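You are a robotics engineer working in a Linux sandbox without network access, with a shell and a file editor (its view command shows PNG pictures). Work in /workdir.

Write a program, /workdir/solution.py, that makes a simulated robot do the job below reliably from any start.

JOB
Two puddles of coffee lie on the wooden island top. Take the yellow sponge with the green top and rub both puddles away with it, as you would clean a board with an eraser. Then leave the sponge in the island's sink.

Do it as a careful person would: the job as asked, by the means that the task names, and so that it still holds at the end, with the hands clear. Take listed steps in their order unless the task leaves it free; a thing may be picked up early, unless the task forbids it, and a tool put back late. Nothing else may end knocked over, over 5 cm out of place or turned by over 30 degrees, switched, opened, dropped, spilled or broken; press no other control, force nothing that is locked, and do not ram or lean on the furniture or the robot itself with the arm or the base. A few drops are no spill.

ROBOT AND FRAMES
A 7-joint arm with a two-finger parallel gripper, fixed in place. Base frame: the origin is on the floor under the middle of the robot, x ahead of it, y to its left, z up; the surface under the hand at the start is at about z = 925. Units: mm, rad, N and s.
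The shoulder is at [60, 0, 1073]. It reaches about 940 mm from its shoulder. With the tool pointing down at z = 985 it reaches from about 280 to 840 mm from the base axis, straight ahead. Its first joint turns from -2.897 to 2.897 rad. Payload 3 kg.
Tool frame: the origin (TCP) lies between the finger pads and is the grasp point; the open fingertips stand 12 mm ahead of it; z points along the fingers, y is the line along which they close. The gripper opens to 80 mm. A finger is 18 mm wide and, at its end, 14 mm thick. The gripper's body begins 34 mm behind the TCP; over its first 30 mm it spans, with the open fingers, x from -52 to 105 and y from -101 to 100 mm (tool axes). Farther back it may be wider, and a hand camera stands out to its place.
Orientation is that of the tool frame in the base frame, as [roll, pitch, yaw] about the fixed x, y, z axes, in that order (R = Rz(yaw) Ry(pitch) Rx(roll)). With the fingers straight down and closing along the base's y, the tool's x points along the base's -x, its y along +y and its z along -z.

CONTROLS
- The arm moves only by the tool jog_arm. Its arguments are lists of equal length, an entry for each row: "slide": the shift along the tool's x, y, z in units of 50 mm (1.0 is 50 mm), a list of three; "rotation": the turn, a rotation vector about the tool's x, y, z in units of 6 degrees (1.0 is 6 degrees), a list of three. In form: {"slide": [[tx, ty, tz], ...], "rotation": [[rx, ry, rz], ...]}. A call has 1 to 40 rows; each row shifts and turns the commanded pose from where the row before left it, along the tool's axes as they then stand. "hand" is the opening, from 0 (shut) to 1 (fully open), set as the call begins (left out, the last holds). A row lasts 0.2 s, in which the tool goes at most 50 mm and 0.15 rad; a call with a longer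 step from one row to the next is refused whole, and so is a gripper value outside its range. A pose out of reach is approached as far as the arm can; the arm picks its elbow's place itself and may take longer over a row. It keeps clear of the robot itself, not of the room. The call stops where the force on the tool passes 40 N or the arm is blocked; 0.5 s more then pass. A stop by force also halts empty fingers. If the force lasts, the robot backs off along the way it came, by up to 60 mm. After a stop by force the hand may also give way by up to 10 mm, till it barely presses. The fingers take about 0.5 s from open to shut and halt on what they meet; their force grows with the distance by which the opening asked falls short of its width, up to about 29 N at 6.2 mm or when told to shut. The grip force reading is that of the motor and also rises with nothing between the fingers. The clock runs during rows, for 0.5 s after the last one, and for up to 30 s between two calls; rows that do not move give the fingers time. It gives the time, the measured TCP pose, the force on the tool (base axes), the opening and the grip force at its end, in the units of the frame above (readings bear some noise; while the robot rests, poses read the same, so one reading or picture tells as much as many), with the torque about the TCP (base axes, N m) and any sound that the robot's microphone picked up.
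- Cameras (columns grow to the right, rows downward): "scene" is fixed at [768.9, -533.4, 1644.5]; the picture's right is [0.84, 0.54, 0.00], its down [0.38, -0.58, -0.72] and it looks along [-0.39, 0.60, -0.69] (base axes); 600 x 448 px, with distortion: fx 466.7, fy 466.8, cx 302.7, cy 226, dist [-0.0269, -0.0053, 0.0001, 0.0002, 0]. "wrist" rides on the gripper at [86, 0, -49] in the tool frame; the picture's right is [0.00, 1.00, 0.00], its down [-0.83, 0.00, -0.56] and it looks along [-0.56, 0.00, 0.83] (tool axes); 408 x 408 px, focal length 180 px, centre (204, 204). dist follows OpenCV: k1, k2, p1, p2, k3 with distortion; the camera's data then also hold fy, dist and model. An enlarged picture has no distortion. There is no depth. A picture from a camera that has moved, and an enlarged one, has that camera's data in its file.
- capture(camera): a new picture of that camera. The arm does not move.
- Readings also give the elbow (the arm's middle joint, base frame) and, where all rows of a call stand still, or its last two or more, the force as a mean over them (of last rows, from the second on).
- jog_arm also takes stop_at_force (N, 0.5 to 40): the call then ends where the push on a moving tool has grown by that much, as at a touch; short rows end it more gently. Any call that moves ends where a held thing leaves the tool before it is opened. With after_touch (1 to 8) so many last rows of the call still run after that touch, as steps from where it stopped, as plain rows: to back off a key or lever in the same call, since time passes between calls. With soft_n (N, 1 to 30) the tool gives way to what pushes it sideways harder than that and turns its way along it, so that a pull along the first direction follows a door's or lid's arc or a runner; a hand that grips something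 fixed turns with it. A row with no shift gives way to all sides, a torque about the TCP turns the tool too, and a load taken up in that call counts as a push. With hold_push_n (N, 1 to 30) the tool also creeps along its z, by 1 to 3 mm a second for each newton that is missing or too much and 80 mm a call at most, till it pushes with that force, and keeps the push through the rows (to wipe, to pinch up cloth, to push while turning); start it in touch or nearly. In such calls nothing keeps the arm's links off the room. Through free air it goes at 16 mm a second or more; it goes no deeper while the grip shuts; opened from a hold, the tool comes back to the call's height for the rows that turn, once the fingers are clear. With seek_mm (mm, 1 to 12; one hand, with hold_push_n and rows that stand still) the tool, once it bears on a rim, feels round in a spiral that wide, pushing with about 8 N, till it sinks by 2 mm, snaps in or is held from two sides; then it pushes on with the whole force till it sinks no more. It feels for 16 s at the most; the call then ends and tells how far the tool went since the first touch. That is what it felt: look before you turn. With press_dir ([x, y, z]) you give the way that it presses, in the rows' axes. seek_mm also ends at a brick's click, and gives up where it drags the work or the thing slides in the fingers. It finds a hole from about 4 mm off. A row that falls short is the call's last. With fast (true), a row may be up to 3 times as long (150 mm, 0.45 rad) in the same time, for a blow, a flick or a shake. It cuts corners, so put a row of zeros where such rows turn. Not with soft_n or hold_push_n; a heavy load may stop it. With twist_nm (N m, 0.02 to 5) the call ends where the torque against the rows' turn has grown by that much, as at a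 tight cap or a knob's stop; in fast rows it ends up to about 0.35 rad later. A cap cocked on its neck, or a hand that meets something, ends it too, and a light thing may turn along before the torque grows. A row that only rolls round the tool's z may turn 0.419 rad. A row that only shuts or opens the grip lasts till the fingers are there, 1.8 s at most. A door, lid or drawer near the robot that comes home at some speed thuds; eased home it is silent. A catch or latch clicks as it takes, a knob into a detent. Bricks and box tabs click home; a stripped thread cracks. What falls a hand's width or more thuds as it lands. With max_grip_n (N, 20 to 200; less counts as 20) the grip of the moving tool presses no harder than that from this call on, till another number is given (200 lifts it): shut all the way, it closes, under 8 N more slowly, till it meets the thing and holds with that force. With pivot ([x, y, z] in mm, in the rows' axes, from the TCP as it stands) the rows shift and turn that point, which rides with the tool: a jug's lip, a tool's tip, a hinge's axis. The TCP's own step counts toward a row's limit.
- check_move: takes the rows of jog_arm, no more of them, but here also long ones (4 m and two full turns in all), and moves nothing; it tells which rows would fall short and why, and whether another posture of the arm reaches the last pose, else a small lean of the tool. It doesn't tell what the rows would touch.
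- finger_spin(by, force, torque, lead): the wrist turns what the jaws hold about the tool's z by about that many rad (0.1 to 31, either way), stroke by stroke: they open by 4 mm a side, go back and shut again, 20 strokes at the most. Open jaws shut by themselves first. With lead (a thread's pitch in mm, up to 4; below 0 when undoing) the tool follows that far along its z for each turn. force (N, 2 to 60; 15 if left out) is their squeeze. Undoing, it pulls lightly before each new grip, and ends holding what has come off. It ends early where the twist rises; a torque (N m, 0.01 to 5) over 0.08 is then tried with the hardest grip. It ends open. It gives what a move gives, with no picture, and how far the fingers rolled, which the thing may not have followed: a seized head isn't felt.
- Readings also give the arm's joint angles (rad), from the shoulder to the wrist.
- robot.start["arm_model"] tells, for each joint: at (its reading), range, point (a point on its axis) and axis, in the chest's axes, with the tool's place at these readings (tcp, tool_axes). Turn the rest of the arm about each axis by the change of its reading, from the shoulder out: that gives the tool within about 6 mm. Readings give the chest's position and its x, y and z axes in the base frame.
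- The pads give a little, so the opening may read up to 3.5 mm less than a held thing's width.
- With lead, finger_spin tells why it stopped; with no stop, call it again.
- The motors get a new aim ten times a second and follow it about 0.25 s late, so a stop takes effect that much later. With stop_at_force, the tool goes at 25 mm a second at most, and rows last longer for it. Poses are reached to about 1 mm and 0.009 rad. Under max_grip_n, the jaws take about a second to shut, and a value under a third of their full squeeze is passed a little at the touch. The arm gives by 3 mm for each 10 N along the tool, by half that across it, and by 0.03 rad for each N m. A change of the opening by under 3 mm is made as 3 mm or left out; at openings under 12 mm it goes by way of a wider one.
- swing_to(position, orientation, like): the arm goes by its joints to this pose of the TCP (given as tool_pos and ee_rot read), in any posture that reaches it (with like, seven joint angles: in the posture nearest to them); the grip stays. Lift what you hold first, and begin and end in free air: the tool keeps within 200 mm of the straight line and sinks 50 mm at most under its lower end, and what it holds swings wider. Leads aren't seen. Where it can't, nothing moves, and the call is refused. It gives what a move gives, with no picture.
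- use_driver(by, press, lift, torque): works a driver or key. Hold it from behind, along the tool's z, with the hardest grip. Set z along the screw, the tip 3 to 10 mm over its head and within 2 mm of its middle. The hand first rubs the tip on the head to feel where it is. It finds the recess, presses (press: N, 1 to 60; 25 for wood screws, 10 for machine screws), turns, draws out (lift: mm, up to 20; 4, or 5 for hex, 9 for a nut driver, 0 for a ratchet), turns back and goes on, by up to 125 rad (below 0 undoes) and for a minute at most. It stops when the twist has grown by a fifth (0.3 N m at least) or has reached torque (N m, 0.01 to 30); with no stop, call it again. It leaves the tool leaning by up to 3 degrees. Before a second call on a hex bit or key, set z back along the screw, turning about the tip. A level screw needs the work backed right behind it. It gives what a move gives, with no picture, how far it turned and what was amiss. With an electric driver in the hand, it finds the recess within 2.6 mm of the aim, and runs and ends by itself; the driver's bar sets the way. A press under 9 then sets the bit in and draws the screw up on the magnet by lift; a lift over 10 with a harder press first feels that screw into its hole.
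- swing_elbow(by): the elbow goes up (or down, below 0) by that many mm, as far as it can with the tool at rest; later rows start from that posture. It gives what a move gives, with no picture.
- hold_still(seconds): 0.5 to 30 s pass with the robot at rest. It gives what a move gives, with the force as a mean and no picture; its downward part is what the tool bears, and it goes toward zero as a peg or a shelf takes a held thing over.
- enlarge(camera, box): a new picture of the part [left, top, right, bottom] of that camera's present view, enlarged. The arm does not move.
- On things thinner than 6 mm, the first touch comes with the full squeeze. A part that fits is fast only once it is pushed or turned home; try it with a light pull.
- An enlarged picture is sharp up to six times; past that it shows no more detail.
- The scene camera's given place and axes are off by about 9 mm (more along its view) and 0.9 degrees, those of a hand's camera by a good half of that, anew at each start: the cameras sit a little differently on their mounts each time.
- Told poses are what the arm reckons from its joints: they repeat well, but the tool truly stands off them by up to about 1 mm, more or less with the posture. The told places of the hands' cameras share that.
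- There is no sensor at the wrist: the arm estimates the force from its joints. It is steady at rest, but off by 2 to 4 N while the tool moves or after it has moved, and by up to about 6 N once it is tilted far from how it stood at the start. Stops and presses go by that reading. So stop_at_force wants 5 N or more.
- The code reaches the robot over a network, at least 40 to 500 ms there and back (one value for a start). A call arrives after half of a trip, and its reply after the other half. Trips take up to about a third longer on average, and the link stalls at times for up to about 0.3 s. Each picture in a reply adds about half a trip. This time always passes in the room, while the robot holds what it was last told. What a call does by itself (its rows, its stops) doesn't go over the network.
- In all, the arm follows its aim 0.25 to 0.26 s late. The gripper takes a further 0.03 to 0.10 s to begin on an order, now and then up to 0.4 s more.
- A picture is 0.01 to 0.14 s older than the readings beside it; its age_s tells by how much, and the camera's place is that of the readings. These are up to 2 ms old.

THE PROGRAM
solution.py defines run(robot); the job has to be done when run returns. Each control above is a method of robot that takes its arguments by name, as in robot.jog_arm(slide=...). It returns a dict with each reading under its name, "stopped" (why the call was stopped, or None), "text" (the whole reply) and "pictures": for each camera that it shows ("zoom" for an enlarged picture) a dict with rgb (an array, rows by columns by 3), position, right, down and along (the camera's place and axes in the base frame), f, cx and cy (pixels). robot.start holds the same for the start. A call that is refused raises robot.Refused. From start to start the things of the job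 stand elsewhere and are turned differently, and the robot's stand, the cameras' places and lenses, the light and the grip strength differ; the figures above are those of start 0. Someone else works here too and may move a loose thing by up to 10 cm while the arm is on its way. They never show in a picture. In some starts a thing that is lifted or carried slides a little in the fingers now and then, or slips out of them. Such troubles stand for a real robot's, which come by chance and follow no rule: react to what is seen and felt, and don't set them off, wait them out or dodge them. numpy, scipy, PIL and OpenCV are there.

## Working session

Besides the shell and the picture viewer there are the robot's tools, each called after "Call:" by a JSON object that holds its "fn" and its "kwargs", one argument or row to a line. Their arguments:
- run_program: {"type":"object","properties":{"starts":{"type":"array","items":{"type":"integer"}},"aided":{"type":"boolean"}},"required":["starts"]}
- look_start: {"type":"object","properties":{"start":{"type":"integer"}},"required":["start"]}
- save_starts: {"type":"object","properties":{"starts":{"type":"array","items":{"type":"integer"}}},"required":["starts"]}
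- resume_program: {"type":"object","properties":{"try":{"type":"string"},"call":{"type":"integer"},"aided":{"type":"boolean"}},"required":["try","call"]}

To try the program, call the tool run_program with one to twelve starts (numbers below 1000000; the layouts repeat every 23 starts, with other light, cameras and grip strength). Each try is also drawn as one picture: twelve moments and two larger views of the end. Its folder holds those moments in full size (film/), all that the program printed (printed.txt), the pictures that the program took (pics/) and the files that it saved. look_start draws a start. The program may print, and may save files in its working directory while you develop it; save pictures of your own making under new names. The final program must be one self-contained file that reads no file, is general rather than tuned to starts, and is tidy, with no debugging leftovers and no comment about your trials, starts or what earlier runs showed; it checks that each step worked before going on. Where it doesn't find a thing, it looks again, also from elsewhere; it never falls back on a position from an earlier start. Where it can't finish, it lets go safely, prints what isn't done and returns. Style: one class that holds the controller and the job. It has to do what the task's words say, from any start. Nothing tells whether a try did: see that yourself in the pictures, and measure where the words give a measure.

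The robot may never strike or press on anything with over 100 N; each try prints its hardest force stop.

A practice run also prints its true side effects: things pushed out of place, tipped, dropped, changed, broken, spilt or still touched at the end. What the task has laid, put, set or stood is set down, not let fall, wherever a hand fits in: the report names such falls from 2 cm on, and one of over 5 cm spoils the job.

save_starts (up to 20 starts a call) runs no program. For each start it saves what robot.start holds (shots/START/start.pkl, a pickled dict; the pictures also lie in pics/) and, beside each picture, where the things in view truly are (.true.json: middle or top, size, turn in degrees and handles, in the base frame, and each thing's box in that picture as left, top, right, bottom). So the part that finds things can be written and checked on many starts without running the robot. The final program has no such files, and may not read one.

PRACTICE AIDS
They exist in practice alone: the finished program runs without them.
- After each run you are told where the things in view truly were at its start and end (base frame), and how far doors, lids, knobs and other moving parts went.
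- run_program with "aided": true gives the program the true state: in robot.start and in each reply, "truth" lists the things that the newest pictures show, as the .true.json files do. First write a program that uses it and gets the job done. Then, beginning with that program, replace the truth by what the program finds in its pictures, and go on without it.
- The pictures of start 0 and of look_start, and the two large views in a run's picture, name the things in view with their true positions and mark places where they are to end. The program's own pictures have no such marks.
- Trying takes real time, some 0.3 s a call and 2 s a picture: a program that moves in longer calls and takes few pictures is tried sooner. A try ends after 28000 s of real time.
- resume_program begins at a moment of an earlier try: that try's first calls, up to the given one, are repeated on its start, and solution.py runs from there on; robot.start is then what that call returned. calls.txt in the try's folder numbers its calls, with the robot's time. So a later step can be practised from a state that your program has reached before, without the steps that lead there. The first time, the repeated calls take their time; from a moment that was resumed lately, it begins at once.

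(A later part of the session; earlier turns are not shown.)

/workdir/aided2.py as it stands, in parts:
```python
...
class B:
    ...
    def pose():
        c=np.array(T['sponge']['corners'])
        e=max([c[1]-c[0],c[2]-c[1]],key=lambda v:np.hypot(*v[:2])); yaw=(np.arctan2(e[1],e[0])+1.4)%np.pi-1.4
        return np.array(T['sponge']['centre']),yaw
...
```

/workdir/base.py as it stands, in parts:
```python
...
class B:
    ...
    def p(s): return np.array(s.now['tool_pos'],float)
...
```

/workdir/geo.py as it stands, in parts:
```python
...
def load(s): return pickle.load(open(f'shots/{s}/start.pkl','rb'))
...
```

```bash
cd /workdir; cat > solution.py <<'E'
"""Rub two puddles of coffee off the island top with the sponge, then leave the sponge in the sink.

Lengths are in mm, angles in rad, forces in N; places are in the base frame.
"""
from collections import namedtuple
from itertools import combinations

import cv2
import numpy as np
from scipy.optimize import least_squares
from scipy.spatial.transform import Rotation

# The robot.
SLIDE_UNIT = 50.0
TURN_UNIT = np.radians(6.0)
MAX_ROWS = 40
ROW_TURN = 0.12
REACH = 860.0
MAX_OPENING = 80.0
FINGERTIP = 12.0                                          # ahead of the TCP
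PADS = np.array([[0.0, -43.9, 2.2], [0.0, 43.9, 2.2]])    # open pads, tool frame
PAD_WINDOWS = ((70, 240, 185, 345), (223, 240, 338, 345))  # where the wrist camera sees them
HAND_OUTLINE = np.array([[x, y, 0.0] for x in (-52.0, 110.0) for y in (-101.0, 101.0)])

# The things.
ROUGH_TOP = 925.0
SPONGE_SIZE = np.array([90.0, 60.0, 31.0])
SPONGE_ROUNDING = 5.0
SINK_RIM = 25.0
DEEPEST_SINK = 260.0

# The way of working.
SURVEY = ([(420, -150), (420, 100), (420, 350)],
          [(470, 470), (480, 230), (470, -20), (400, -300)])
SURVEY_HEIGHT = 315.0
CARRY_HEIGHT = 88.0
CHECK_HEIGHT = 120.0
GRIP_DEPTH = 8.0         # of the TCP under the sponge's top
GRIP_FORCE = 20.0
RUB_FORCE = 8.0
RUB_MARGIN = 15.0
RUB_PASSES = 3
MAX_ROUNDS = 8
MAX_PICKS = 8

View = namedtuple("View", "rgb tint position axes f centre tool")
Sponge = namedtuple("Sponge", "centre yaw size misfit")
Sink = namedtuple("Sink", "centre yaw size")
Patch = namedtuple("Patch", "low high")


class Failed(Exception):
    """The job cannot go on."""


class Slipped(Exception):
    """The sponge has left the fingers or no longer sits well in them."""


def about_z(yaw):
    return Rotation.from_euler("z", yaw).as_matrix()


def hand_down(yaw, tilt=0.0):
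    """Tool axes with the fingers down; at yaw 0 the camera is on the robot's side."""
    return about_z(yaw) @ np.diag([-1.0, 1.0, -1.0]) @ Rotation.from_euler("y", -tilt).as_matrix()


def facing(yaw, xy):
    """Of yaw and its opposite, the one that points away from the robot at xy."""
    bearing = np.arctan2(xy[1], xy[0])
    return bearing + (yaw - bearing + np.pi / 2) % np.pi - np.pi / 2


def project(view, points):
    local = (np.asarray(points, float) - view.position) @ view.axes
    return view.centre + view.f * local[..., :2] / np.maximum(local[..., 2:], 1e-6)


def ray(view, pixel):
    direction = view.axes @ np.append((np.asarray(pixel) - view.centre) / view.f, 1.0)
    return direction / np.linalg.norm(direction)


def grid(low, high, cell):
    return np.stack(np.meshgrid(np.arange(low[0], high[0], cell), np.arange(low[1], high[1], cell),
                                indexing="ij"), -1)


def tint_of(rgb):
    """Per pixel: log red/green, log green/blue and log green."""
    log = np.log(cv2.GaussianBlur(rgb.astype(np.float32), (0, 0), 0.7) + 4.0)
    return np.dstack([log[..., 0] - log[..., 1], log[..., 1] - log[..., 2], log[..., 1]])


def clean(mask, operation, size):
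    disc = cv2.getStructuringElement(cv2.MORPH_ELLIPSE, (size, size))
    return cv2.morphologyEx(mask.astype(np.uint8), operation, disc) > 0


def blobs(mask, least):
    """The connected parts of a mask with at least so many cells, largest first."""
    count, labels, stats, _ = cv2.connectedComponentsWithStats(mask.astype(np.uint8))
    order = sorted(range(1, count), key=lambda i: -stats[i, cv2.CC_STAT_AREA])
    return [labels == i for i in order if stats[i, cv2.CC_STAT_AREA] >= least]


def border(mask, gap, width):
    return clean(mask, cv2.MORPH_DILATE, 2 * (gap + width) + 1) & ~clean(mask, cv2.MORPH_DILATE, 2 * gap + 1)


# Colour classes; they take a tint from which the wood's has been subtracted.
def is_wood(tint):
    red, yellow = tint[..., 0], tint[..., 1]
    return (red > -0.12) & (red < 0.2) & (yellow > -0.2) & (yellow - red < 0.3) & (tint[..., 2] > -0.6)


def is_grey(tint):
    return (tint[..., 0] < -0.08) & (tint[..., 0] > -0.4) & (tint[..., 1] < -0.2)


def is_coffee(tint):
    return (tint[..., 0] > 0.11) & (tint[..., 2] < -0.35)


def is_sponge(tint):
    return (tint[..., 1] - tint[..., 0] > 0.27) & (tint[..., 0] < -0.01)


class WipeJob:
    """Moves the arm, reads the wrist camera and does the job step by step."""

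    def __init__(self, robot):
        self.robot = robot
        self.reading = robot.start
        self.mount_error = np.zeros(3)
        self.wood = np.zeros(3, np.float32)
        self.top = ROUGH_TOP
        self.sink = None
        self.puddles = None
        self.sponge = None
        self.hang = None          # how far the held sponge's foot is under the TCP; None if none is held
        self.in_sink = False

    # ---------------------------------------------------------------- moving

    @property
    def position(self):
        return np.array(self.reading["tool_pos"], float)

    @property
    def axes(self):
        return Rotation.from_euler("xyz", self.reading["ee_rot"]).as_matrix()

    def jog(self, slides, turns, **options):
        """Run rows, in as many calls as they need; return why they stopped, or None."""
        for first in range(0, len(slides), MAX_ROWS):
            rows = slice(first, first + MAX_ROWS)
            self.reading = self.robot.jog_arm(slide=(np.array(slides[rows]) / SLIDE_UNIT).tolist(),
                                              rotation=(np.array(turns[rows]) / TURN_UNIT).tolist(), **options)
            if self.reading["stopped"]:
                return self.reading["stopped"]
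        return None

    def stay(self, rows, **options):
        return self.jog(np.zeros((rows, 3)), np.zeros((rows, 3)), **options)

    def follow(self, points, axes, step, **options):
        """Go through the points in straight lines, turning to the axes on the first."""
        here, now = self.position, self.axes
        slides, turns = [], []
        for point in np.array(points, float):
            turn = Rotation.from_matrix(now.T @ axes).as_rotvec()
            rows = int(np.ceil(max(np.linalg.norm(point - here) / step, np.linalg.norm(turn) / ROW_TURN, 1)))
            for _ in range(rows):
                slides.append(now.T @ (point - here) / rows)
                turns.append(turn / rows)
                now = now @ Rotation.from_rotvec(turn / rows).as_matrix()
            here = point
        stopped = self.jog(slides, turns, **options)
        if self.hang is not None:
            self.check_hold(stopped)
        return stopped

    def go(self, xy, z, axes, step=30.0, within=5.0):
        """Move through free air and make sure that the tool has arrived."""
        target = np.array([xy[0], xy[1], z], float)
        for _ in range(4):
            stopped = self.follow([target], axes, step)
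            if stopped and ("force" in stopped or "block" in stopped):
                raise Failed(f"the arm met something on its way ({stopped})")
            askew = Rotation.from_matrix(self.axes.T @ axes).magnitude()
            if np.linalg.norm(self.position - target) < within and askew < 0.04:
                return
        raise Failed(f"the arm does not reach {target.round().tolist()}")

    def rise(self, z):
        if self.position[2] < z - 5.0:
            self.go(self.position[:2], z, self.axes, step=20.0, within=10.0)

    def travel(self, xy, z, axes):
        """Go to a place by way of a height that clears the low things and the sink's rim."""
        level = self.top + CARRY_HEIGHT
        self.rise(level)
        heading = np.arctan2(-self.axes[1, 0], -self.axes[0, 0])
        if abs(np.arctan2(-axes[1, 0], -axes[0, 0]) - heading) > 2.6:
            self.go(self.position[:2], self.position[2], hand_down(0.0))
        self.go(xy, max(z, level), axes)
        if z < level:
            self.go(xy, z, axes, step=20.0)

    def touch_down(self, xy, lowest, axes):
        """Lower the held sponge till it bears on something; False if it meets nothing."""
        for _ in range(6):
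            if not self.follow([[*xy, lowest]], axes, 5.0, stop_at_force=6.0):
                return False
            height = self.position[2]
            self.check_hold(self.stay(6, hold_push_n=5.0))
            if height - self.position[2] < 7.0:
                return True
        return False

    # ---------------------------------------------------------------- the fingers

    def open_hand(self, opening=MAX_OPENING):
        self.hang = None
        for _ in range(4):
            if abs(self.reading["grip_width"] - opening) < 3.0:
                return
            self.stay(4, hand=opening / MAX_OPENING)
        raise Failed("the fingers do not open")

    def settled_width(self, **options):
        for _ in range(6):
            width = self.reading["grip_width"]
            self.stay(3, **options)
            if abs(self.reading["grip_width"] - width) < 1.0:
                break
        return self.reading["grip_width"]

    def check_hold(self, stopped):
        """The squeezed sponge keeps the shut fingers apart; without it they close."""
        width = self.reading["grip_width"]
        if (stopped and "left" in stopped) or not 8.0 < width < 32.0:
            width = self.settled_width()
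        if width < 8.0:
            self.hang = None
            raise Slipped("the sponge slipped out of the fingers")

    # ---------------------------------------------------------------- pictures

    def view_of(self, picture):
        axes = np.column_stack([picture["right"], picture["down"], picture["along"]])
        rgb = np.asarray(picture["rgb"])
        return View(rgb, tint_of(rgb) - self.wood, np.array(picture["position"]) + self.axes @ self.mount_error,
                    axes, picture["f"], np.array([picture["cx"], picture["cy"]]) - 0.5, (self.position, self.axes))

    def look(self):
        return self.view_of(self.robot.capture(camera="wrist")["pictures"]["wrist"])

    def from_above(self, view, cells, z):
        """The view's tint at cells of a level plane, with the wood's brightness as zero; NaN where unseen."""
        pixels = project(view, np.dstack([cells, np.full(cells.shape[:2], z)])).astype(np.float32)
        tint = cv2.remap(view.tint, pixels[..., 0], pixels[..., 1], cv2.INTER_LINEAR,
                         borderMode=cv2.BORDER_REPLICATE)
        position, axes = view.tool
        fingers = project(view, position + axes @ [10.0, 0.0, FINGERTIP + 2.0])[1]
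        tint[(pixels < 0).any(-1) | (pixels[..., 0] > view.rgb.shape[1] - 1) | (pixels[..., 1] > fingers)] = np.nan
        wood = (np.abs(tint[..., :2]) < 0.12).all(-1)
        if wood.any():
            tint[..., 2] -= np.median(tint[..., 2][wood])
        return tint

    def calibrate(self, views):
        """Learn the wood's colour and, from the dark pads of the open fingers, where the camera sits."""
        tints = np.concatenate([view.tint[:240].reshape(-1, 3) for view in views])
        warm = (tints[:, 0] > 0.1) & (tints[:, 1] > 0.25) & (tints[:, 2] > np.median(tints[:, 2]))
        if warm.mean() < 0.02:
            raise Failed("no wooden top is in sight")
        self.wood = np.array([*np.median(tints[warm, :2], axis=0), 0.0], np.float32)

        brightest = np.max([cv2.GaussianBlur(view.rgb, (0, 0), 0.8).max(2) for view in views], axis=0)
        position, axes = views[0].tool
        matrix, vector = np.zeros((3, 3)), np.zeros(3)
        for pad, (left, upper, right, lower) in zip(PADS, PAD_WINDOWS):
            window = brightest[upper:lower, left:right]
            dark, light = np.percentile(window, [6, 60])
            found = blobs(clean(window < dark + 0.4 * (light - dark), cv2.MORPH_OPEN, 11), 500)
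            pixel = np.argwhere(found[0]).mean(0)[::-1] + [left, upper] if found else \
                project(views[0], position + axes @ pad)
            direction = ray(views[0], pixel)
            across = np.eye(3) - np.outer(direction, direction)
            matrix += across
            vector += across @ (position + axes @ pad)
        error = axes.T @ (np.linalg.solve(matrix, vector) - views[0].position)
        if np.linalg.norm(error) < 22.0:
            self.mount_error = error
        return [view._replace(tint=view.tint - self.wood, position=view.position + view.tool[1] @ self.mount_error)
                for view in views]

    # ---------------------------------------------------------------- finding things

    def find_top(self, views):
        """The height at which the views of the wood and its marks agree best."""
        cells = grid((300, -450), (850, 700), 4.0)
        heights = np.arange(ROUGH_TOP - 40.0, ROUGH_TOP + 41.0, 2.0)
        woods = [is_wood(self.from_above(view, cells, ROUGH_TOP)) for view in views]
        flat = clean(np.sum(woods, axis=0) >= 2, cv2.MORPH_CLOSE, 21)
        costs = []
        for z in heights:
            tints = [self.from_above(view, cells, z)[flat] for view in views]
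            costs.append(np.nanmean([np.minimum(np.abs(a - b), 0.3) for a, b in combinations(tints, 2)]))
        return float(heights[np.argmin(np.convolve(np.pad(costs, 1, "edge"), np.ones(3), "valid"))])

    def find_sink(self, views):
        """The large grey rectangle that has wood all round it."""
        cell = 4.0
        cells = grid((200, -700), (1050, 700), cell)
        tints = [self.from_above(view, cells, self.top) for view in views]
        wood = np.any([is_wood(tint) for tint in tints], axis=0)
        grey = clean(np.any([is_grey(tint) for tint in tints], axis=0) & ~wood, cv2.MORPH_CLOSE, 3)
        for blob in blobs(clean(grey, cv2.MORPH_OPEN, 41), 250 * 250 / cell ** 2):
            centre, size, degrees = cv2.minAreaRect(cells[blob].astype(np.float32))
            quarters = round(degrees / 90.0)
            size = np.roll(size, quarters % 2) + cell
            if blob.sum() * cell ** 2 > 0.9 * size.prod() and wood[border(blob, 2, 4)].mean() > 0.6:
                return Sink(np.array(centre), np.radians(degrees - 90.0 * quarters), size)
        return None

    def find_puddles(self, views):
        """Red-brown patches amid wood; flat ones lie at the same place from two sides, an apple does not."""
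        cell = 2.0
        cells = grid((250, -500), (900, 800), cell)
        seen = []
        for index, view in enumerate(views):
            tint = self.from_above(view, cells, self.top)
            coffee = clean(clean(is_coffee(tint), cv2.MORPH_OPEN, 3), cv2.MORPH_CLOSE, 7)
            for blob in blobs(coffee, 600 / cell ** 2):
                ring = tint[border(blob, 3, 4)]
                if blob.sum() * cell ** 2 < 20000 and is_wood(ring).mean() > 0.6 and not np.isnan(ring).any():
                    seen.append((view.position, blob))
        flat = []
        for (from_a, a), (from_b, b) in combinations(seen, 2):
            baseline = from_b - from_a
            overlap = (a & b).sum() / (a | b).sum()
            if overlap > 0.6 and np.linalg.norm(baseline[:2]) > 150.0:
                parallax = (cells[a].mean(0) - cells[b].mean(0)) @ baseline[:2] / (baseline[:2] @ baseline[:2])
                if abs(parallax * (from_a[2] - self.top)) < 11.0:
                    flat.append((overlap, a | b))
        puddles = []
        for _, blob in sorted(flat, key=lambda entry: -entry[0]):
            if np.linalg.norm(cells[blob].mean(0)) < REACH and not any((blob & other).any() for other in puddles):
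                puddles.append(blob)
        return [Patch(cells[blob].min(0), cells[blob].max(0)) for blob in puddles[:2]]

    def over_sink(self, xy, margin=0.0):
        """Whether all the points lie inside the sink's walls by the margin."""
        local = (np.asarray(xy) - self.sink.centre) @ about_z(self.sink.yaw)[:2, :2]
        return bool((np.abs(local) < self.sink.size / 2 - SINK_RIM - margin).all())

    def fit_sponge(self, view, blob, size, foot, doubt):
        """Fit a rounded box, its foot within about doubt of that height, to the outline of a blob."""
        angles = np.arange(24) * np.pi / 12
        ways = np.array([np.cos(angles), np.sin(angles)])
        pixels = np.argwhere(blob)[:, ::-1]
        outline = (pixels @ ways).max(0)
        ball = np.array([[np.cos(a) * np.cos(b), np.sin(a) * np.cos(b), np.sin(b)]
                         for a in angles + np.pi / 24 for b in (-1.2, -0.7, -0.2, 0.2, 0.7, 1.2)])
        shape = np.sign(ball) * (size / 2 - SPONGE_ROUNDING) + SPONGE_ROUNDING * ball
        direction = ray(view, pixels.mean(0))
        height = foot + size[2] / 2
        distance = (height - view.position[2]) / min(direction[2], -0.05)

        def errors(pose):
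            drawn = project(view, shape @ about_z(pose[3]).T + pose[:3])
            return np.append((drawn @ ways).max(0) - outline, (pose[2] - height) / doubt)

        best = min((least_squares(errors, [*(view.position + distance * direction), yaw], loss="soft_l1",
                                  x_scale=[1, 1, 1, 0.02], max_nfev=25) for yaw in (0.0, 1.05, 2.1)),
                   key=lambda fit: fit.cost)
        return Sponge(best.x[:3], facing(best.x[3], best.x[:2]), size,
                      np.sqrt(2 * best.cost / len(angles)) / (1.0 + 0.02 * np.sqrt(blob.sum())))

    def find_sponge(self, view):
        """The sponge in one view, lying on any face on the top or in the sink; None if it is not seen."""
        mask = clean(clean(is_sponge(view.tint), cv2.MORPH_OPEN, 3), cv2.MORPH_CLOSE, 3)
        found = []
        for blob in blobs(mask, 50)[:5]:
            direction = ray(view, np.argwhere(blob).mean(0)[::-1])
            if direction[2] > -0.3:
                continue
            spot = (view.position + direction * (self.top - view.position[2]) / direction[2])[:2]
            if np.linalg.norm(spot) > REACH + 60.0:
                continue
            rests = [(self.top, 2.0)] if view.position[2] > self.top + 60.0 else []
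            if self.sink and (not rests or self.over_sink(spot)):
                rests.append((self.top - DEEPEST_SINK * 0.7, 30.0))
            for foot, doubt in rests:
                for order, unusual in (((0, 1, 2), 0.0), ((0, 2, 1), 0.15), ((1, 2, 0), 0.25)):
                    fit = self.fit_sponge(view, blob, SPONGE_SIZE[list(order)], foot, doubt)
                    found.append(fit._replace(misfit=fit.misfit + unusual))
        best = min(found, key=lambda fit: fit.misfit, default=None)
        return best if best and best.misfit < 1.2 else None

    def look_round(self, places):
        views = []
        if np.linalg.norm(self.position[:2] - places[-1]) < np.linalg.norm(self.position[:2] - places[0]):
            places = places[::-1]
        for place in places:
            self.travel(place, self.top + SURVEY_HEIGHT, hand_down(0.0, 0.1))
            views.append(self.look())
        return views

    def best_sponge(self, views):
        found = [(np.linalg.norm(fit.centre - view.position) * (0.5 + fit.misfit), fit)
                 for view in views for fit in [self.find_sponge(view)] if fit]
        return min(found, key=lambda entry: entry[0])[1] if found else None

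    # ---------------------------------------------------------------- the steps

    def survey(self):
        self.open_hand()
        views = self.calibrate(self.look_round(SURVEY[0]))
        self.top = self.find_top(views)
        self.sink, puddles = self.find_sink(views), self.find_puddles(views)
        if not self.sink or len(puddles) < 2:
            views += self.look_round(SURVEY[1])
            self.sink, puddles = self.find_sink(views), self.find_puddles(views)
        if not self.sink or not puddles:
            raise Failed("the sink was not found" if puddles else "no puddle was found")
        self.sponge = self.best_sponge(views)
        self.unseen = 2 - len(puddles)
        self.puddles = sorted(puddles, key=lambda patch: -np.linalg.norm(patch.low - self.sink.centre))

    def search_sponge(self):
        """Look for the sponge from where the hand is, then from the survey places."""
        self.rise(self.top + CARRY_HEIGHT)
        if not self.over_sink(self.position[:2], -150.0):
            self.rise(self.top + 200.0)
        sponge = self.find_sponge(self.look())
        for places in SURVEY:
            sponge = sponge or self.best_sponge(self.look_round(places))
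        if not sponge:
            raise Failed("the sponge was not found")
        return sponge

    def hover(self, sponge, clearance):
        """Put the open fingers over the sponge and look at it from there."""
        xy, axes = sponge.centre[:2], hand_down(sponge.yaw)
        z = sponge.centre[2] + sponge.size[2] / 2 + clearance
        if sponge.centre[2] < self.top:
            if not self.over_sink((HAND_OUTLINE @ axes.T)[:, :2] + xy, 5.0):
                raise Failed("the sponge lies too near the sink's wall for the hand")
        if np.linalg.norm(self.position[:2] - xy) < 25.0:
            self.go(xy, z, axes, step=20.0, within=2.5)
        else:
            self.travel(xy, z, axes)
        return self.find_sponge(self.look())

    def pick_sponge(self):
        """One attempt to take the sponge across its width; True if it is held."""
        self.open_hand()
        sponge, self.sponge = self.sponge or self.search_sponge(), None
        sponge = self.hover(sponge, 125.0)
        for _ in range(4):
            if not sponge:
                return False
            aim, sponge = sponge, self.hover(sponge, 55.0)
            if sponge and np.linalg.norm((sponge.centre - aim.centre)[:2]) < 6.0 and abs(sponge.yaw - aim.yaw) < 0.1:
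                break
        else:
            return False

        xy, axes = sponge.centre[:2], hand_down(sponge.yaw)
        foot, crown = sponge.centre[2] - sponge.size[2] / 2, sponge.centre[2] + sponge.size[2] / 2
        depth = max(GRIP_DEPTH, min(sponge.size[2] - 35.0, 22.0))
        self.open_hand(min(sponge.size[1] + 13.0, MAX_OPENING))
        self.go(xy, crown + FINGERTIP + 15.0, axes, step=15.0, within=2.0)
        self.follow([[*xy, crown - depth]], axes, 5.0, stop_at_force=8.0)
        if self.position[2] > crown - depth + 4.0 or not self.between_fingers():
            return False
        self.stay(8, hand=0.0, max_grip_n=GRIP_FORCE)
        if not 8.0 < self.settled_width() < 45.0:
            return False
        self.hang = crown - depth - foot
        self.in_sink = False
        self.rise(max(self.position[2] + 40.0, self.top + CARRY_HEIGHT))
        return True

    def between_fingers(self):
        """Whether the sponge fills the picture just ahead of the TCP, towards the camera."""
        view = self.look()
        spots = [[x, y, -2.0] for x in (0.0, 10.0, 20.0) for y in (-8.0, 0.0, 8.0)]
        columns, rows = project(view, np.array(spots) @ self.axes.T + self.position).round().astype(int).T
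        return is_sponge(view.tint[rows, columns]).mean() > 0.6

    def inspect(self, patch):
        """The tint of a patch and its surroundings, seen past the held sponge."""
        middle = (patch.low + patch.high) / 2
        self.travel(middle + [68.0, 0.0], self.top + CHECK_HEIGHT, hand_down(0.0))
        view = self.look()
        cells = grid(middle - [70, 110], middle + [70, 110], 1.0)
        tint = self.from_above(view, cells, self.top)
        hidden = clean(is_sponge(tint), cv2.MORPH_OPEN, 9) & (cells[..., 0] > middle[0])
        tint[clean(hidden, cv2.MORPH_DILATE, 21)] = np.nan
        return cells, tint

    def rub(self, patch):
        """Press the sponge on the top and stroke it to and fro over the patch, lane by lane."""
        middle, half = (patch.low + patch.high) / 2, (patch.high - patch.low) / 2 + RUB_MARGIN
        axes, resting = hand_down(0.0), self.top + self.hang
        self.travel(middle, resting + 30.0, axes)
        touched = self.touch_down(middle, max(resting - 12.0, self.top + FINGERTIP), axes)
        if not touched or self.position[2] > resting + 10.0:
            raise Slipped("the sponge has shifted in the fingers")
        spread = max(half[0] - 35.0, 12.0)
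        lanes = np.linspace(-spread, spread, max(3, int(np.ceil(spread / 12.0)) + 1))
        side = 1.0
        for _ in range(RUB_PASSES):
            z, points = self.position[2], []
            for lane in lanes:
                points += [[*(middle + [lane, way * half[1]]), z] for way in (-side, side)]
                side = -side
            lanes = lanes[::-1]
            stopped = self.follow(points, axes, 15.0, hold_push_n=RUB_FORCE)
            if stopped or self.position[2] < self.top + FINGERTIP + 1.0:
                raise Slipped(f"the rubbing was cut short ({stopped or 'the fingertips came near the top'})")

    def wipe(self, patch):
        """Rub till no coffee shows and a further round leaves the wood as it was."""
        before = None
        for _ in range(MAX_ROUNDS):
            self.rub(patch)
            cells, tint = self.inspect(patch)
            near = ((cells > patch.low - 30.0) & (cells < patch.high + 30.0)).all(-1)
            left = blobs(clean(is_coffee(tint), cv2.MORPH_OPEN, 5) & near, 25)
            for blob in left:
                patch = Patch(np.minimum(patch.low, cells[blob].min(0)), np.maximum(patch.high, cells[blob].max(0)))
            if not left and before is not None and self.lightening(before, tint, near) < 0.03:
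                return
            before = None if left else tint
        raise Failed("a puddle does not rub away")

    @staticmethod
    def lightening(before, after, area):
        """By what share the most changed spot of an area has gained in blue, which coffee takes most."""
        gain = (after[..., 2] - after[..., 1]) - (before[..., 2] - before[..., 1])
        seen = np.isfinite(gain)
        if (seen & area).sum() < 0.5 * area.sum():
            return np.inf
        gain = np.where(seen, np.clip(gain - np.median(gain[seen]), -0.15, 0.15), 0.0).astype(np.float32)
        return float(cv2.GaussianBlur(gain, (0, 0), 7.0)[area].max())

    def leave_in_sink(self):
        """Set the sponge on the sink's floor at the end towards the hand, away from the tap over the middle."""
        sink, axes = self.sink, hand_down(self.sink.yaw)
        across, along = about_z(sink.yaw)[:2, :2].T
        room = max(sink.size[1] / 2 - SINK_RIM - HAND_OUTLINE[:, 1].max() - 32.0, 0.0)
        xy = sink.centre + 10.0 * across + room * along * np.sign((self.position[:2] - sink.centre) @ along)
        self.travel(xy, self.top + CARRY_HEIGHT, axes)
        if not self.touch_down(xy, self.top - DEEPEST_SINK, axes) or self.position[2] > self.top - 60.0:
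            raise Failed("the sink's floor was not felt")
        self.follow([self.position + [0.0, 0.0, 2.0]], axes, 2.0)
        self.open_hand()
        self.go(xy, self.position[2] + 100.0, axes, step=15.0, within=10.0)
        sponge = self.find_sponge(self.look())
        self.rise(self.top + CHECK_HEIGHT)
        sponge = sponge or self.search_sponge()
        self.in_sink = sponge.centre[2] < self.top - 40.0 and self.over_sink(sponge.centre[:2])

    def let_go(self):
        """Set a held sponge down where it is, and take the open hand up."""
        try:
            if self.hang is not None:
                xy = self.position[:2]
                lowest = self.top - DEEPEST_SINK if self.over_sink(xy) else self.top + FINGERTIP
                self.touch_down(xy, lowest, self.axes)
        except Slipped:
            pass
        self.open_hand()
        self.rise(self.top + CARRY_HEIGHT)

    def work(self):
        self.survey()
        for _ in range(MAX_PICKS):
            try:
                if not self.pick_sponge():
                    self.let_go()
                    continue
                while self.puddles:
                    self.wipe(self.puddles[-1])
                    self.puddles.pop()
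                self.leave_in_sink()
                if self.in_sink:
                    return
            except Slipped as trouble:
                print(f"Taking the sponge anew: {trouble}.")
                self.let_go()
        raise Failed("the sponge could not be kept in hand")

    def run(self):
        try:
            self.work()
        except (Failed, self.robot.Refused) as trouble:
            print(f"Stopped: {trouble}.")
            try:
                self.let_go()
            except (Failed, self.robot.Refused) as further:
                print(f"The hand could not be cleared: {further}.")
        left = 2 if self.puddles is None else len(self.puddles) + self.unseen
        if left:
            print(f"Not done: {left} of the 2 puddles not rubbed away.")
        if not self.in_sink:
            print("Not done: the sponge was not set down in the sink.")
        if self.in_sink and not left:
            print("Done: both puddles are rubbed away and the sponge lies in the sink.")


def run(robot):
    WipeJob(robot).run()
E
cat > off.py <<'E'
import sys,glob,pickle,time,numpy as np,cv2
import solution as S
np.set_printoptions(precision=1,suppress=True,linewidth=220)
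class Rb: start=None
def L(d,n): return pickle.load(open(f'{d}/{n}.pkl','rb'))
def view(j,o): j.reading=o['now']; return j.view_of(o['pictures']['wrist'])
def setup(d):
    j=S.WipeJob(Rb); vs=j.calibrate([view(j,L(d,f'survey{i}')) for i in range(3)]); j.top=j.find_top(vs); j.sink=j.find_sink(vs); return j,vs
def err(f,o):
    if f is None: return None
    T={x['name']:x for x in o['truth']}; 
    if 'sponge' not in T: return 'notruth'
    c=np.array(T['sponge']['corners']); e=max([c[1]-c[0],c[2]-c[1]],key=lambda v:np.hypot(*v[:2]))
    return f"{f.centre-T['sponge']['centre']} {np.degrees((f.yaw-np.arctan2(e[1],e[0])+np.pi/2)%np.pi-np.pi/2):.0f}d h{f.size[2]:.0f} m{f.misfit:.2f}"
if __name__=='__main__':
  for d in sorted(glob.glob('runs/00[456]_*')):
    t=time.time(); j,vs=setup(d); o=L(d,'survey1'); sk=np.array({x['name']:x for x in L(d,'survey0')['truth']}['island sink']['top'])[:2]
    P=j.find_puddles(vs); t1=time.time()
    print(d[-2:],j.top,j.sink and (j.sink.centre-sk,round(j.sink.yaw,3),j.sink.size),[np.r_[p.low-sk,p.high-sk].round().astype(int).tolist() for p in P],round(t1-t,1))
    print('    ',err(j.best_sponge(vs),o),'|',' | '.join(str(err(j.find_sponge(view(j,L(d,n))),L(d,n))) for n in('above0','above1','out0','out1')),round(time.time()-t1,1))
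E
python3 off.py 2>&1 | sed 's/array//g;s/np.float64//g'
```

```text
15 921.0 (([0., 5.]), (-0.0), ([360., 468.])) [[-110, 381, -38, 441], [-96, 561, -26, 625]] 0.6
     [ 9.9  5.2 -9.5] -1d h31 m0.62 | [0.3 1.4 4.3] 0d h31 m0.33 | [-0.5  0.7  3.9] 1d h31 m0.28 | [0.1 1.3 4.6] 0d h31 m0.19 | [0.2 2.9 4.5] 0d h31 m0.14 0.4
t8 925.0 (([ 0., -3.]), (0.0), ([360., 468.])) [[-108, 373, -34, 431], [-92, 553, -20, 615]] 0.6
     [ 8.2 -3.7 -3.4] -1d h31 m0.43 | [-0.6 -1.8  5.1] -1d h31 m0.24 | [-0.9 -1.1  4.2] -1d h31 m0.22 | [0.6 0.1 5.3] -1d h31 m0.16 | [ 3.4 -0.3  3.5] -1d h31 m0.13 0.4
24 925.0 (([2., 3.]), (0.0), ([364., 468.])) [[-104, 383, -36, 437], [-96, 555, -24, 623]] 0.6
     [ 3.   5.  -1.5] 0d h31 m0.27 | [-2.2 -0.6  4.7] 1d h31 m0.23 | [-1.4 -1.4  3.5] 1d h31 m0.22 | [0.6 1.5 4.6] -0d h31 m0.20 | [2.7 3.8 3.4] -1d h31 m0.14 0.4
25 925.0 (([ 2., -5.]), (-0.013), ([364. , 470.7])) [[-94, 549, -20, 617], [-110, 371, -34, 433]] 0.6
     [ 4.1 -3.7 -1.5] 1d h31 m0.23 | [-1.3  0.6  5.1] 0d h31 m0.24 | [-1.3 -0.2  3.8] -0d h31 m0.21 | [0.9 0.3 4.1] -1d h31 m0.18 | [ 2.8 -0.   4.7] -1d h31 m0.15 0.4
26 925.0 (([0., 1.]), (0.0), ([364., 464.])) [[-112, 373, -38, 435], [-98, 553, -24, 617]] 0.6
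     [1.3 0.3 0.3] -0d h31 m0.20 | [ 1.3 -0.8  3.8] 0d h31 m0.34 | [-0.9  0.3  3.9] 0d h31 m0.22 | [ 0.  -0.2  4.5] 1d h31 m0.18 | [0.9 0.1 5.9] 0d h31 m0.14 0.4
27 923.0 (([6., 3.]), (0.0), ([368., 472.])) [[-108, 381, -34, 435], [-98, 555, -22, 621]] 0.6
     [ 4.1  3.5 -2.3] -0d h31 m0.19 | [ 0.7 -0.8  3.7] -0d h31 m0.35 | [0.2 0.9 3.5] 0d h31 m0.25 | [0.2 1.6 4.1] 0d h31 m0.21 | [1.6 2.1 5.8] 0d h31 m0.12 0.4
29 927.0 (([2., 7.]), (0.0), ([360., 464.])) [[-94, 557, -22, 619], [-102, 383, -34, 435]] 0.6
     [ 9.   4.3 -2.3] -1d h31 m0.35 | [ 2.2 -2.1  3.6] -1d h31 m0.22 | [ 1.8 -0.9  2.6] -1d h31 m0.18 | [1.9 2.  3.7] -1d h31 m0.18 | [4.2 3.  3.5] -1d h31 m0.11 0.4
30 927.0 (([6., 1.]), (0.0), ([368., 468.])) [[-108, 373, -36, 435], [-94, 553, -20, 617]] 0.6
     [ 5.7 -0.8  0.7] -1d h31 m0.22 | [1.8 0.4 5.6] 1d h31 m0.24 | [0.5 0.3 4.3] 0d h31 m0.21 | [2.  0.1 4.8] -0d h31 m0.17 | [4.5 0.2 5.4] 0d h31 m0.15 0.4
33 925.0 (([ 4., -1.]), (0.0), ([368., 472.])) [[-104, 377, -34, 433]] 0.6
     [4.1 0.  0.8] 1d h31 m0.24 | [-0.2  1.2  6.3] 1d h31 m0.25 | [-0.4  0.7  4.5] 1d h31 m0.23 | [0.4 0.3 5.5] -0d h31 m0.16 | [ 2.7 -0.   7.2] -0d h31 m0.18 0.4
35 925.0 (([0., 1.]), (0.0), ([360., 464.])) [[-112, 373, -36, 437], [-96, 553, -22, 619]] 0.6
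     [0.9 0.  7.7] -1d h31 m0.31 | [-0.8  0.2  6.5] -0d h31 m0.28 | [-1.5  0.1  4.4] -0d h31 m0.23 | [0.3 0.4 5.1] 0d h31 m0.14 | [1.5 0.6 6.1] -1d h31 m0.16 0.4
36 923.0 (([ 6., -5.]), (0.0), ([368., 468.])) [[-108, 371, -34, 433], [-92, 551, -20, 617]] 0.6
     [ 8.  -1.9 -2.6] -1d h31 m0.17 | [ 1.6 -1.4  5.3] -0d h31 m0.30 | [ 1.5 -2.2  3.8] -0d h31 m0.21 | [ 1.  -0.6  4.8] -1d h31 m0.15 | [ 2.6 -1.5  6. ] -1d h31 m0.15 0.5
40 923.0 (([ 0., -1.]), (0.0), ([360., 468.])) [[-96, 555, -22, 619], [-112, 373, -38, 437]] 0.6
     [ 1.1  0.9 -1.2] -1d h31 m0.25 | [-0.7  1.2  5.1] -0d h31 m0.28 | [-1.1  1.3  3.9] -0d h31 m0.25 | [-0.7  1.2  4.5] -1d h31 m0.20 | [0.6 1.5 4.5] -1d h31 m0.18 0.4
41 923.0 (([-2.,  3.]), (0.0), ([360., 468.])) [[-112, 375, -38, 439], [-96, 555, -24, 621]] 0.6
     [ 1.3  0.6 -3.2] 0d h31 m0.20 | [0.5 0.7 5.2] 1d h31 m0.27 | [-0.   0.1  3.6] 1d h31 m0.22 | [-0.6  0.1  3.9] -1d h31 m0.18 | [-0.2  1.5  4.8] -1d h31 m0.18 0.4
42 923.0 (([ 2., -1.]), (0.0), ([364., 468.])) [[-108, 373, -36, 435], [-94, 555, -22, 617]] 0.6
     [ 9.  -6.  -5.2] -3d h31 m0.50 | [ 0.6 -0.4  4.3] -0d h31 m0.29 | [-0.8 -0.5  3.2] -0d h31 m0.21 | [-0.1 -0.4  3.9] -0d h31 m0.17 | [1.8 0.3 3.9] -0d h31 m0.12 0.4
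45 927.0 (([-6.,  5.]), (-0.0), ([356., 464.])) [[-96, 557, -22, 621], [-112, 377, -38, 439]] 0.6
     [ 2.9  2.7 -0.2] 0d h31 m0.32 | [-0.3  0.6  4.4] -1d h31 m0.33 | [-0.9  0.6  4.2] -0d h31 m0.17 | [-0.2  0.7  5.3] -0d h31 m0.14 | [0.5 1.8 6.7] -0d h31 m0.13 0.4
```

```bash
cd /workdir; cat > fit2.py <<'E'
from off import *
from scipy.optimize import least_squares
ang=np.arange(24)*np.pi/12; ways=np.array([np.cos(ang),np.sin(ang)])
ball=np.array([[np.cos(a)*np.cos(b),np.sin(a)*np.cos(b),np.sin(b)] for a in ang+np.pi/24 for b in(-1.2,-.7,-.2,.2,.7,1.2)])
obs=[]; ap=[]
for d in sorted(glob.glob('runs/00[456]_*')):
    j,vs=setup(d)
    for n in('above0','above1','out0','out1'):
        o=L(d,n); v=view(j,o); T={x['name']:x for x in o['truth']}
        c=np.array(T['sponge']['corners']); e=max([c[1]-c[0],c[2]-c[1]],key=lambda v:np.hypot(*v[:2]))
        b=S.blobs(S.clean(S.clean(S.is_sponge(v.tint),cv2.MORPH_OPEN,3),cv2.MORPH_CLOSE,3),50)[0]
        obs.append((v,(np.argwhere(b)[:,::-1]@ways).max(0),np.array(T['sponge']['centre']),np.arctan2(e[1],e[0])))
    if d[-2:] in('15','42','45'):
        sk=np.array({x['name']:x for x in L(d,'survey0')['truth']}['island sink']['top'])*[1,1,0]
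        for n in('above0','above1','lift','pud0'):
            v=view(j,L(d,n)); u=S.project(v,sk+[121,370,946]).astype(int)
            for b in S.blobs(S.clean(S.clean((v.tint[...,0]>.2),cv2.MORPH_CLOSE,9),cv2.MORPH_OPEN,9),100):
                if b[u[1],u[0]]: ap.append((v._replace(position=v.position-sk),(np.argwhere(b)[:,::-1]@ways).max(0)))
def res(x):
    sh=np.sign(ball)*(x[:3]/2-x[3])+x[3]*ball
    return np.concatenate([(S.project(v,sh@S.about_z(y).T+c)@ways).max(0)-o+x[4] for v,o,c,y in obs])
r=least_squares(res,[90,60,31,5,0],loss='soft_l1'); print(r.x,np.std(r.fun))
ball2=np.array([[np.cos(a)*np.cos(b),np.sin(a)*np.cos(b),np.sin(b)] for a in ang for b in np.linspace(-1.5,1.5,21)])
r=least_squares(lambda x:np.concatenate([(S.project(v,ball2*x[3:6]@S.about_z(x[6]).T+x[:3])@ways).max(0)-o for v,o in ap]),[121,370,950,32,30,25,0],loss='soft_l1'); print(len(ap),r.x,np.std(r.fun))
j,vs=setup('runs/006_start33'); cells=S.grid((250,-500),(900,800),2.); ims=[]
for v in vs:
    t=j.from_above(v,cells,j.top); im=np.zeros(t.shape,np.uint8); im[np.isfinite(t[...,0])]=40
    im[S.is_wood(t)]=(90,160,210); im[S.is_grey(t)]=(128,128,128); im[S.is_coffee(t)]=(0,0,255); im[S.is_sponge(t)]=(0,255,0); ims.append(im)
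v=view(j,L('runs/006_start33','out1')); sk=np.array([558,-105,0]); im=cv2.resize(v.rgb[...,::-1],None,fx=1,fy=1).copy()
im=np.clip(im*1.8,0,255).astype(np.uint8)
q=np.array([[-147.5,-200,741],[147.5,-200,741],[147.5,200,741],[-147.5,200,741]])+sk
cv2.polylines(im,[S.project(v,q).astype(np.int32)],True,(0,0,255),1)
pad=np.zeros((325,650,3),np.uint8); pad[:,:408]=im[:325]
cv2.imwrite('pics/t.png',np.vstack([np.hstack(ims[:2]),np.hstack([ims[2],pad])]))
E
python3 fit2.py
```

```text
[85.1 60.4 40.2  4.5  0.6] 1.3863161607840893
12 [121.9 372.5 946.9  32.1  33.1  25.4  -0.1] 2.5416120284678305
```

View /workdir/pics/t.png

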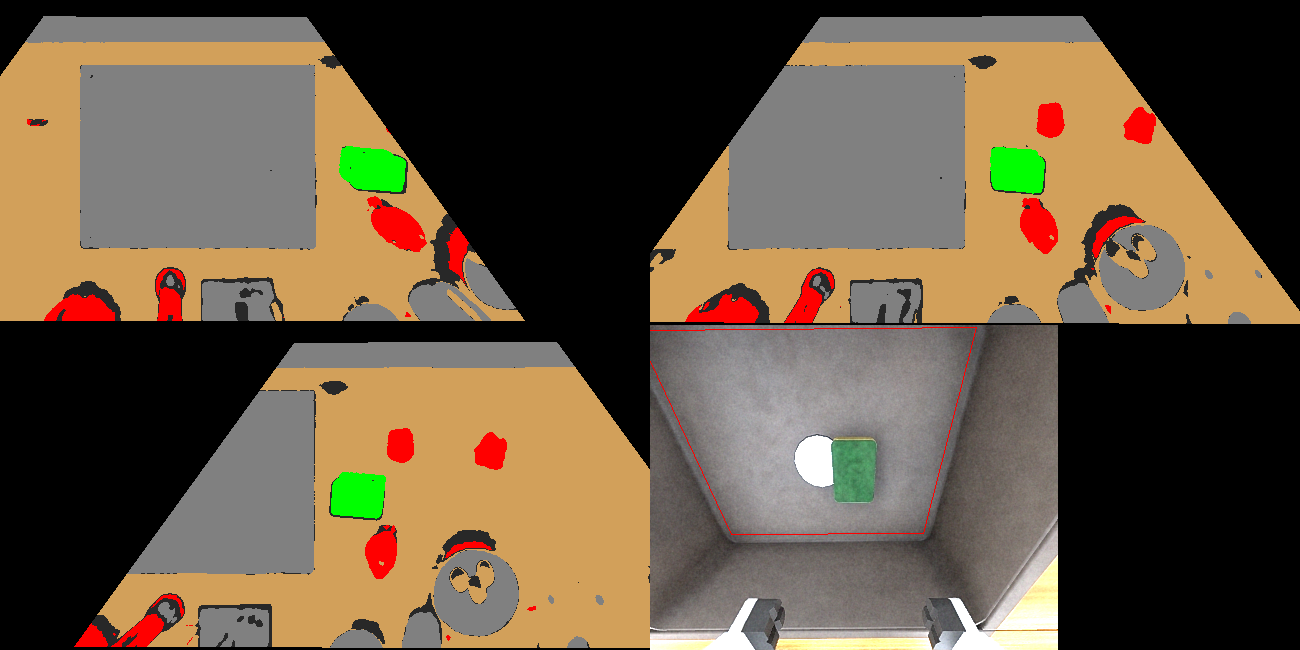

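```bash
cd /workdir; python3 - <<'E'
src=open('fit2.py').read(); exec(src[:src.index('def res(x)')])
def R(L,W,H,r,bias,dz):
    sh=np.sign(ball)*(np.array([L,W,H])/2-r)+r*ball
    return np.concatenate([(S.project(v,sh@S.about_z(y).T+c+[0,0,dz])@ways).max(0)-o+bias for v,o,c,y in obs])
for name,f,x0 in(('free',lambda x:R(*x),[90,60,31,5,0,0]),('H32',lambda x:R(x[0],x[1],32,x[2],x[3],0),[90,60,5,0])):
    r=least_squares(f,x0,loss='soft_l1'); print(name,r.x,np.std(r.fun))
print(r.fun.reshape(-1,4,24).mean(0))
print(len(ball))
v=obs[5][0]; b=S.is_sponge(v.tint); im=cv2.resize(v.rgb[...,::-1],None,fx=4,fy=4,interpolation=cv2.INTER_CUBIC)
cs,_=cv2.findContours(cv2.resize(b.astype(np.uint8),None,fx=4,fy=4,interpolation=0),0,1); cv2.drawContours(im,cs,-1,(0,0,255),1)
_,o,c,y=obs[5]
q=np.array([[a*45,b_*30,z] for z in(-16,16) for a,b_ in((1,1),(1,-1),(-1,-1),(-1,1))])@S.about_z(y).T+c
uv=((S.project(v,q)+.5)*4).astype(np.int32); cv2.polylines(im,[uv[:4],uv[4:]],True,(255,0,0),1)
cv2.imwrite('pics/t.png',im[480:1160,520:1120])
E
```

```text
free [88.3 61.  35.4  6.   0.4  2.9] 1.3614703524518659
H32 [76.4 52.1 -3.6  0.7] 1.3904882563724401
[[-1.1 -0.4 -0.5 -0.5 -1.  -1.1 -1.4 -0.7 -0.5  0.1  0.4  0.4 -0.   0.  -0.1  1.1  0.9  0.3 -0.9  0.3  0.7  0.7 -0.6 -0.9]
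 [-1.2  0.3  0.9  1.2  0.6  0.8  0.3  1.1  1.1  1.8  1.6  1.  -0.2 -0.4 -0.9  0.3  0.2 -0.4 -1.6 -0.8 -0.3 -0.3 -1.3 -1.4]
 [-1.3 -0.2 -0.1 -0.2 -0.8 -0.7 -1.  -0.3 -0.2  0.4  0.6  0.5  0.6  0.6  0.7  1.7  1.3  0.7 -0.2  0.3  0.6  0.6 -0.8 -1.1]
 [-0.7 -0.6 -0.6 -0.8 -1.4 -1.8 -1.9 -1.3 -0.7 -0.   0.2  0.3  1.3  1.4  1.2  1.6  1.6  1.5  0.9  1.2  1.   0.7 -0.3 -0.4]]
144
```

View /workdir/pics/t.png

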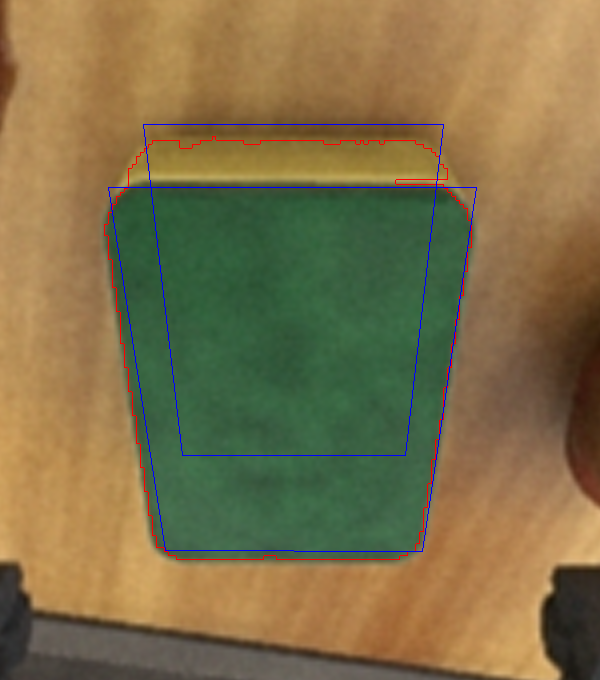

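```bash
cd /workdir; python3 - <<'E'
src=open('fit2.py').read(); exec(src[:src.index('def res(x)')])
t=ang+np.pi/24; ring=np.c_[np.cos(t),np.sin(t)]
def R(L,W,r,z0,bias,z1=16):
    q=np.sign(ring)*(np.array([L,W])/2-r)+r*ring
    sh=np.vstack([np.c_[q,q[:,0]*0+z] for z in(z0,z1)])
    return np.concatenate([(S.project(v,sh@S.about_z(y).T+c)@ways).max(0)-o+bias for v,o,c,y in obs])
for name,f,x0 in(('a',lambda x:R(*x),[90,60,5,-16,0]),('b',lambda x:R(*x,0),[90,60,5,-16]),('c',lambda x:R(*x),[90,60,5,-16,0,16])):
    r=least_squares(f,x0,loss='soft_l1'); print(name,r.x,np.std(r.fun))
E
```

```text
a [91.5 61.3  8.2 -4.8  0.2] 1.345332202551991
b [92.2 61.6  8.5 -4.2] 1.3450377313719377
c [90.7 61.3  7.6 -7.2 -0.1 16.9] 1.3216254674329602
```

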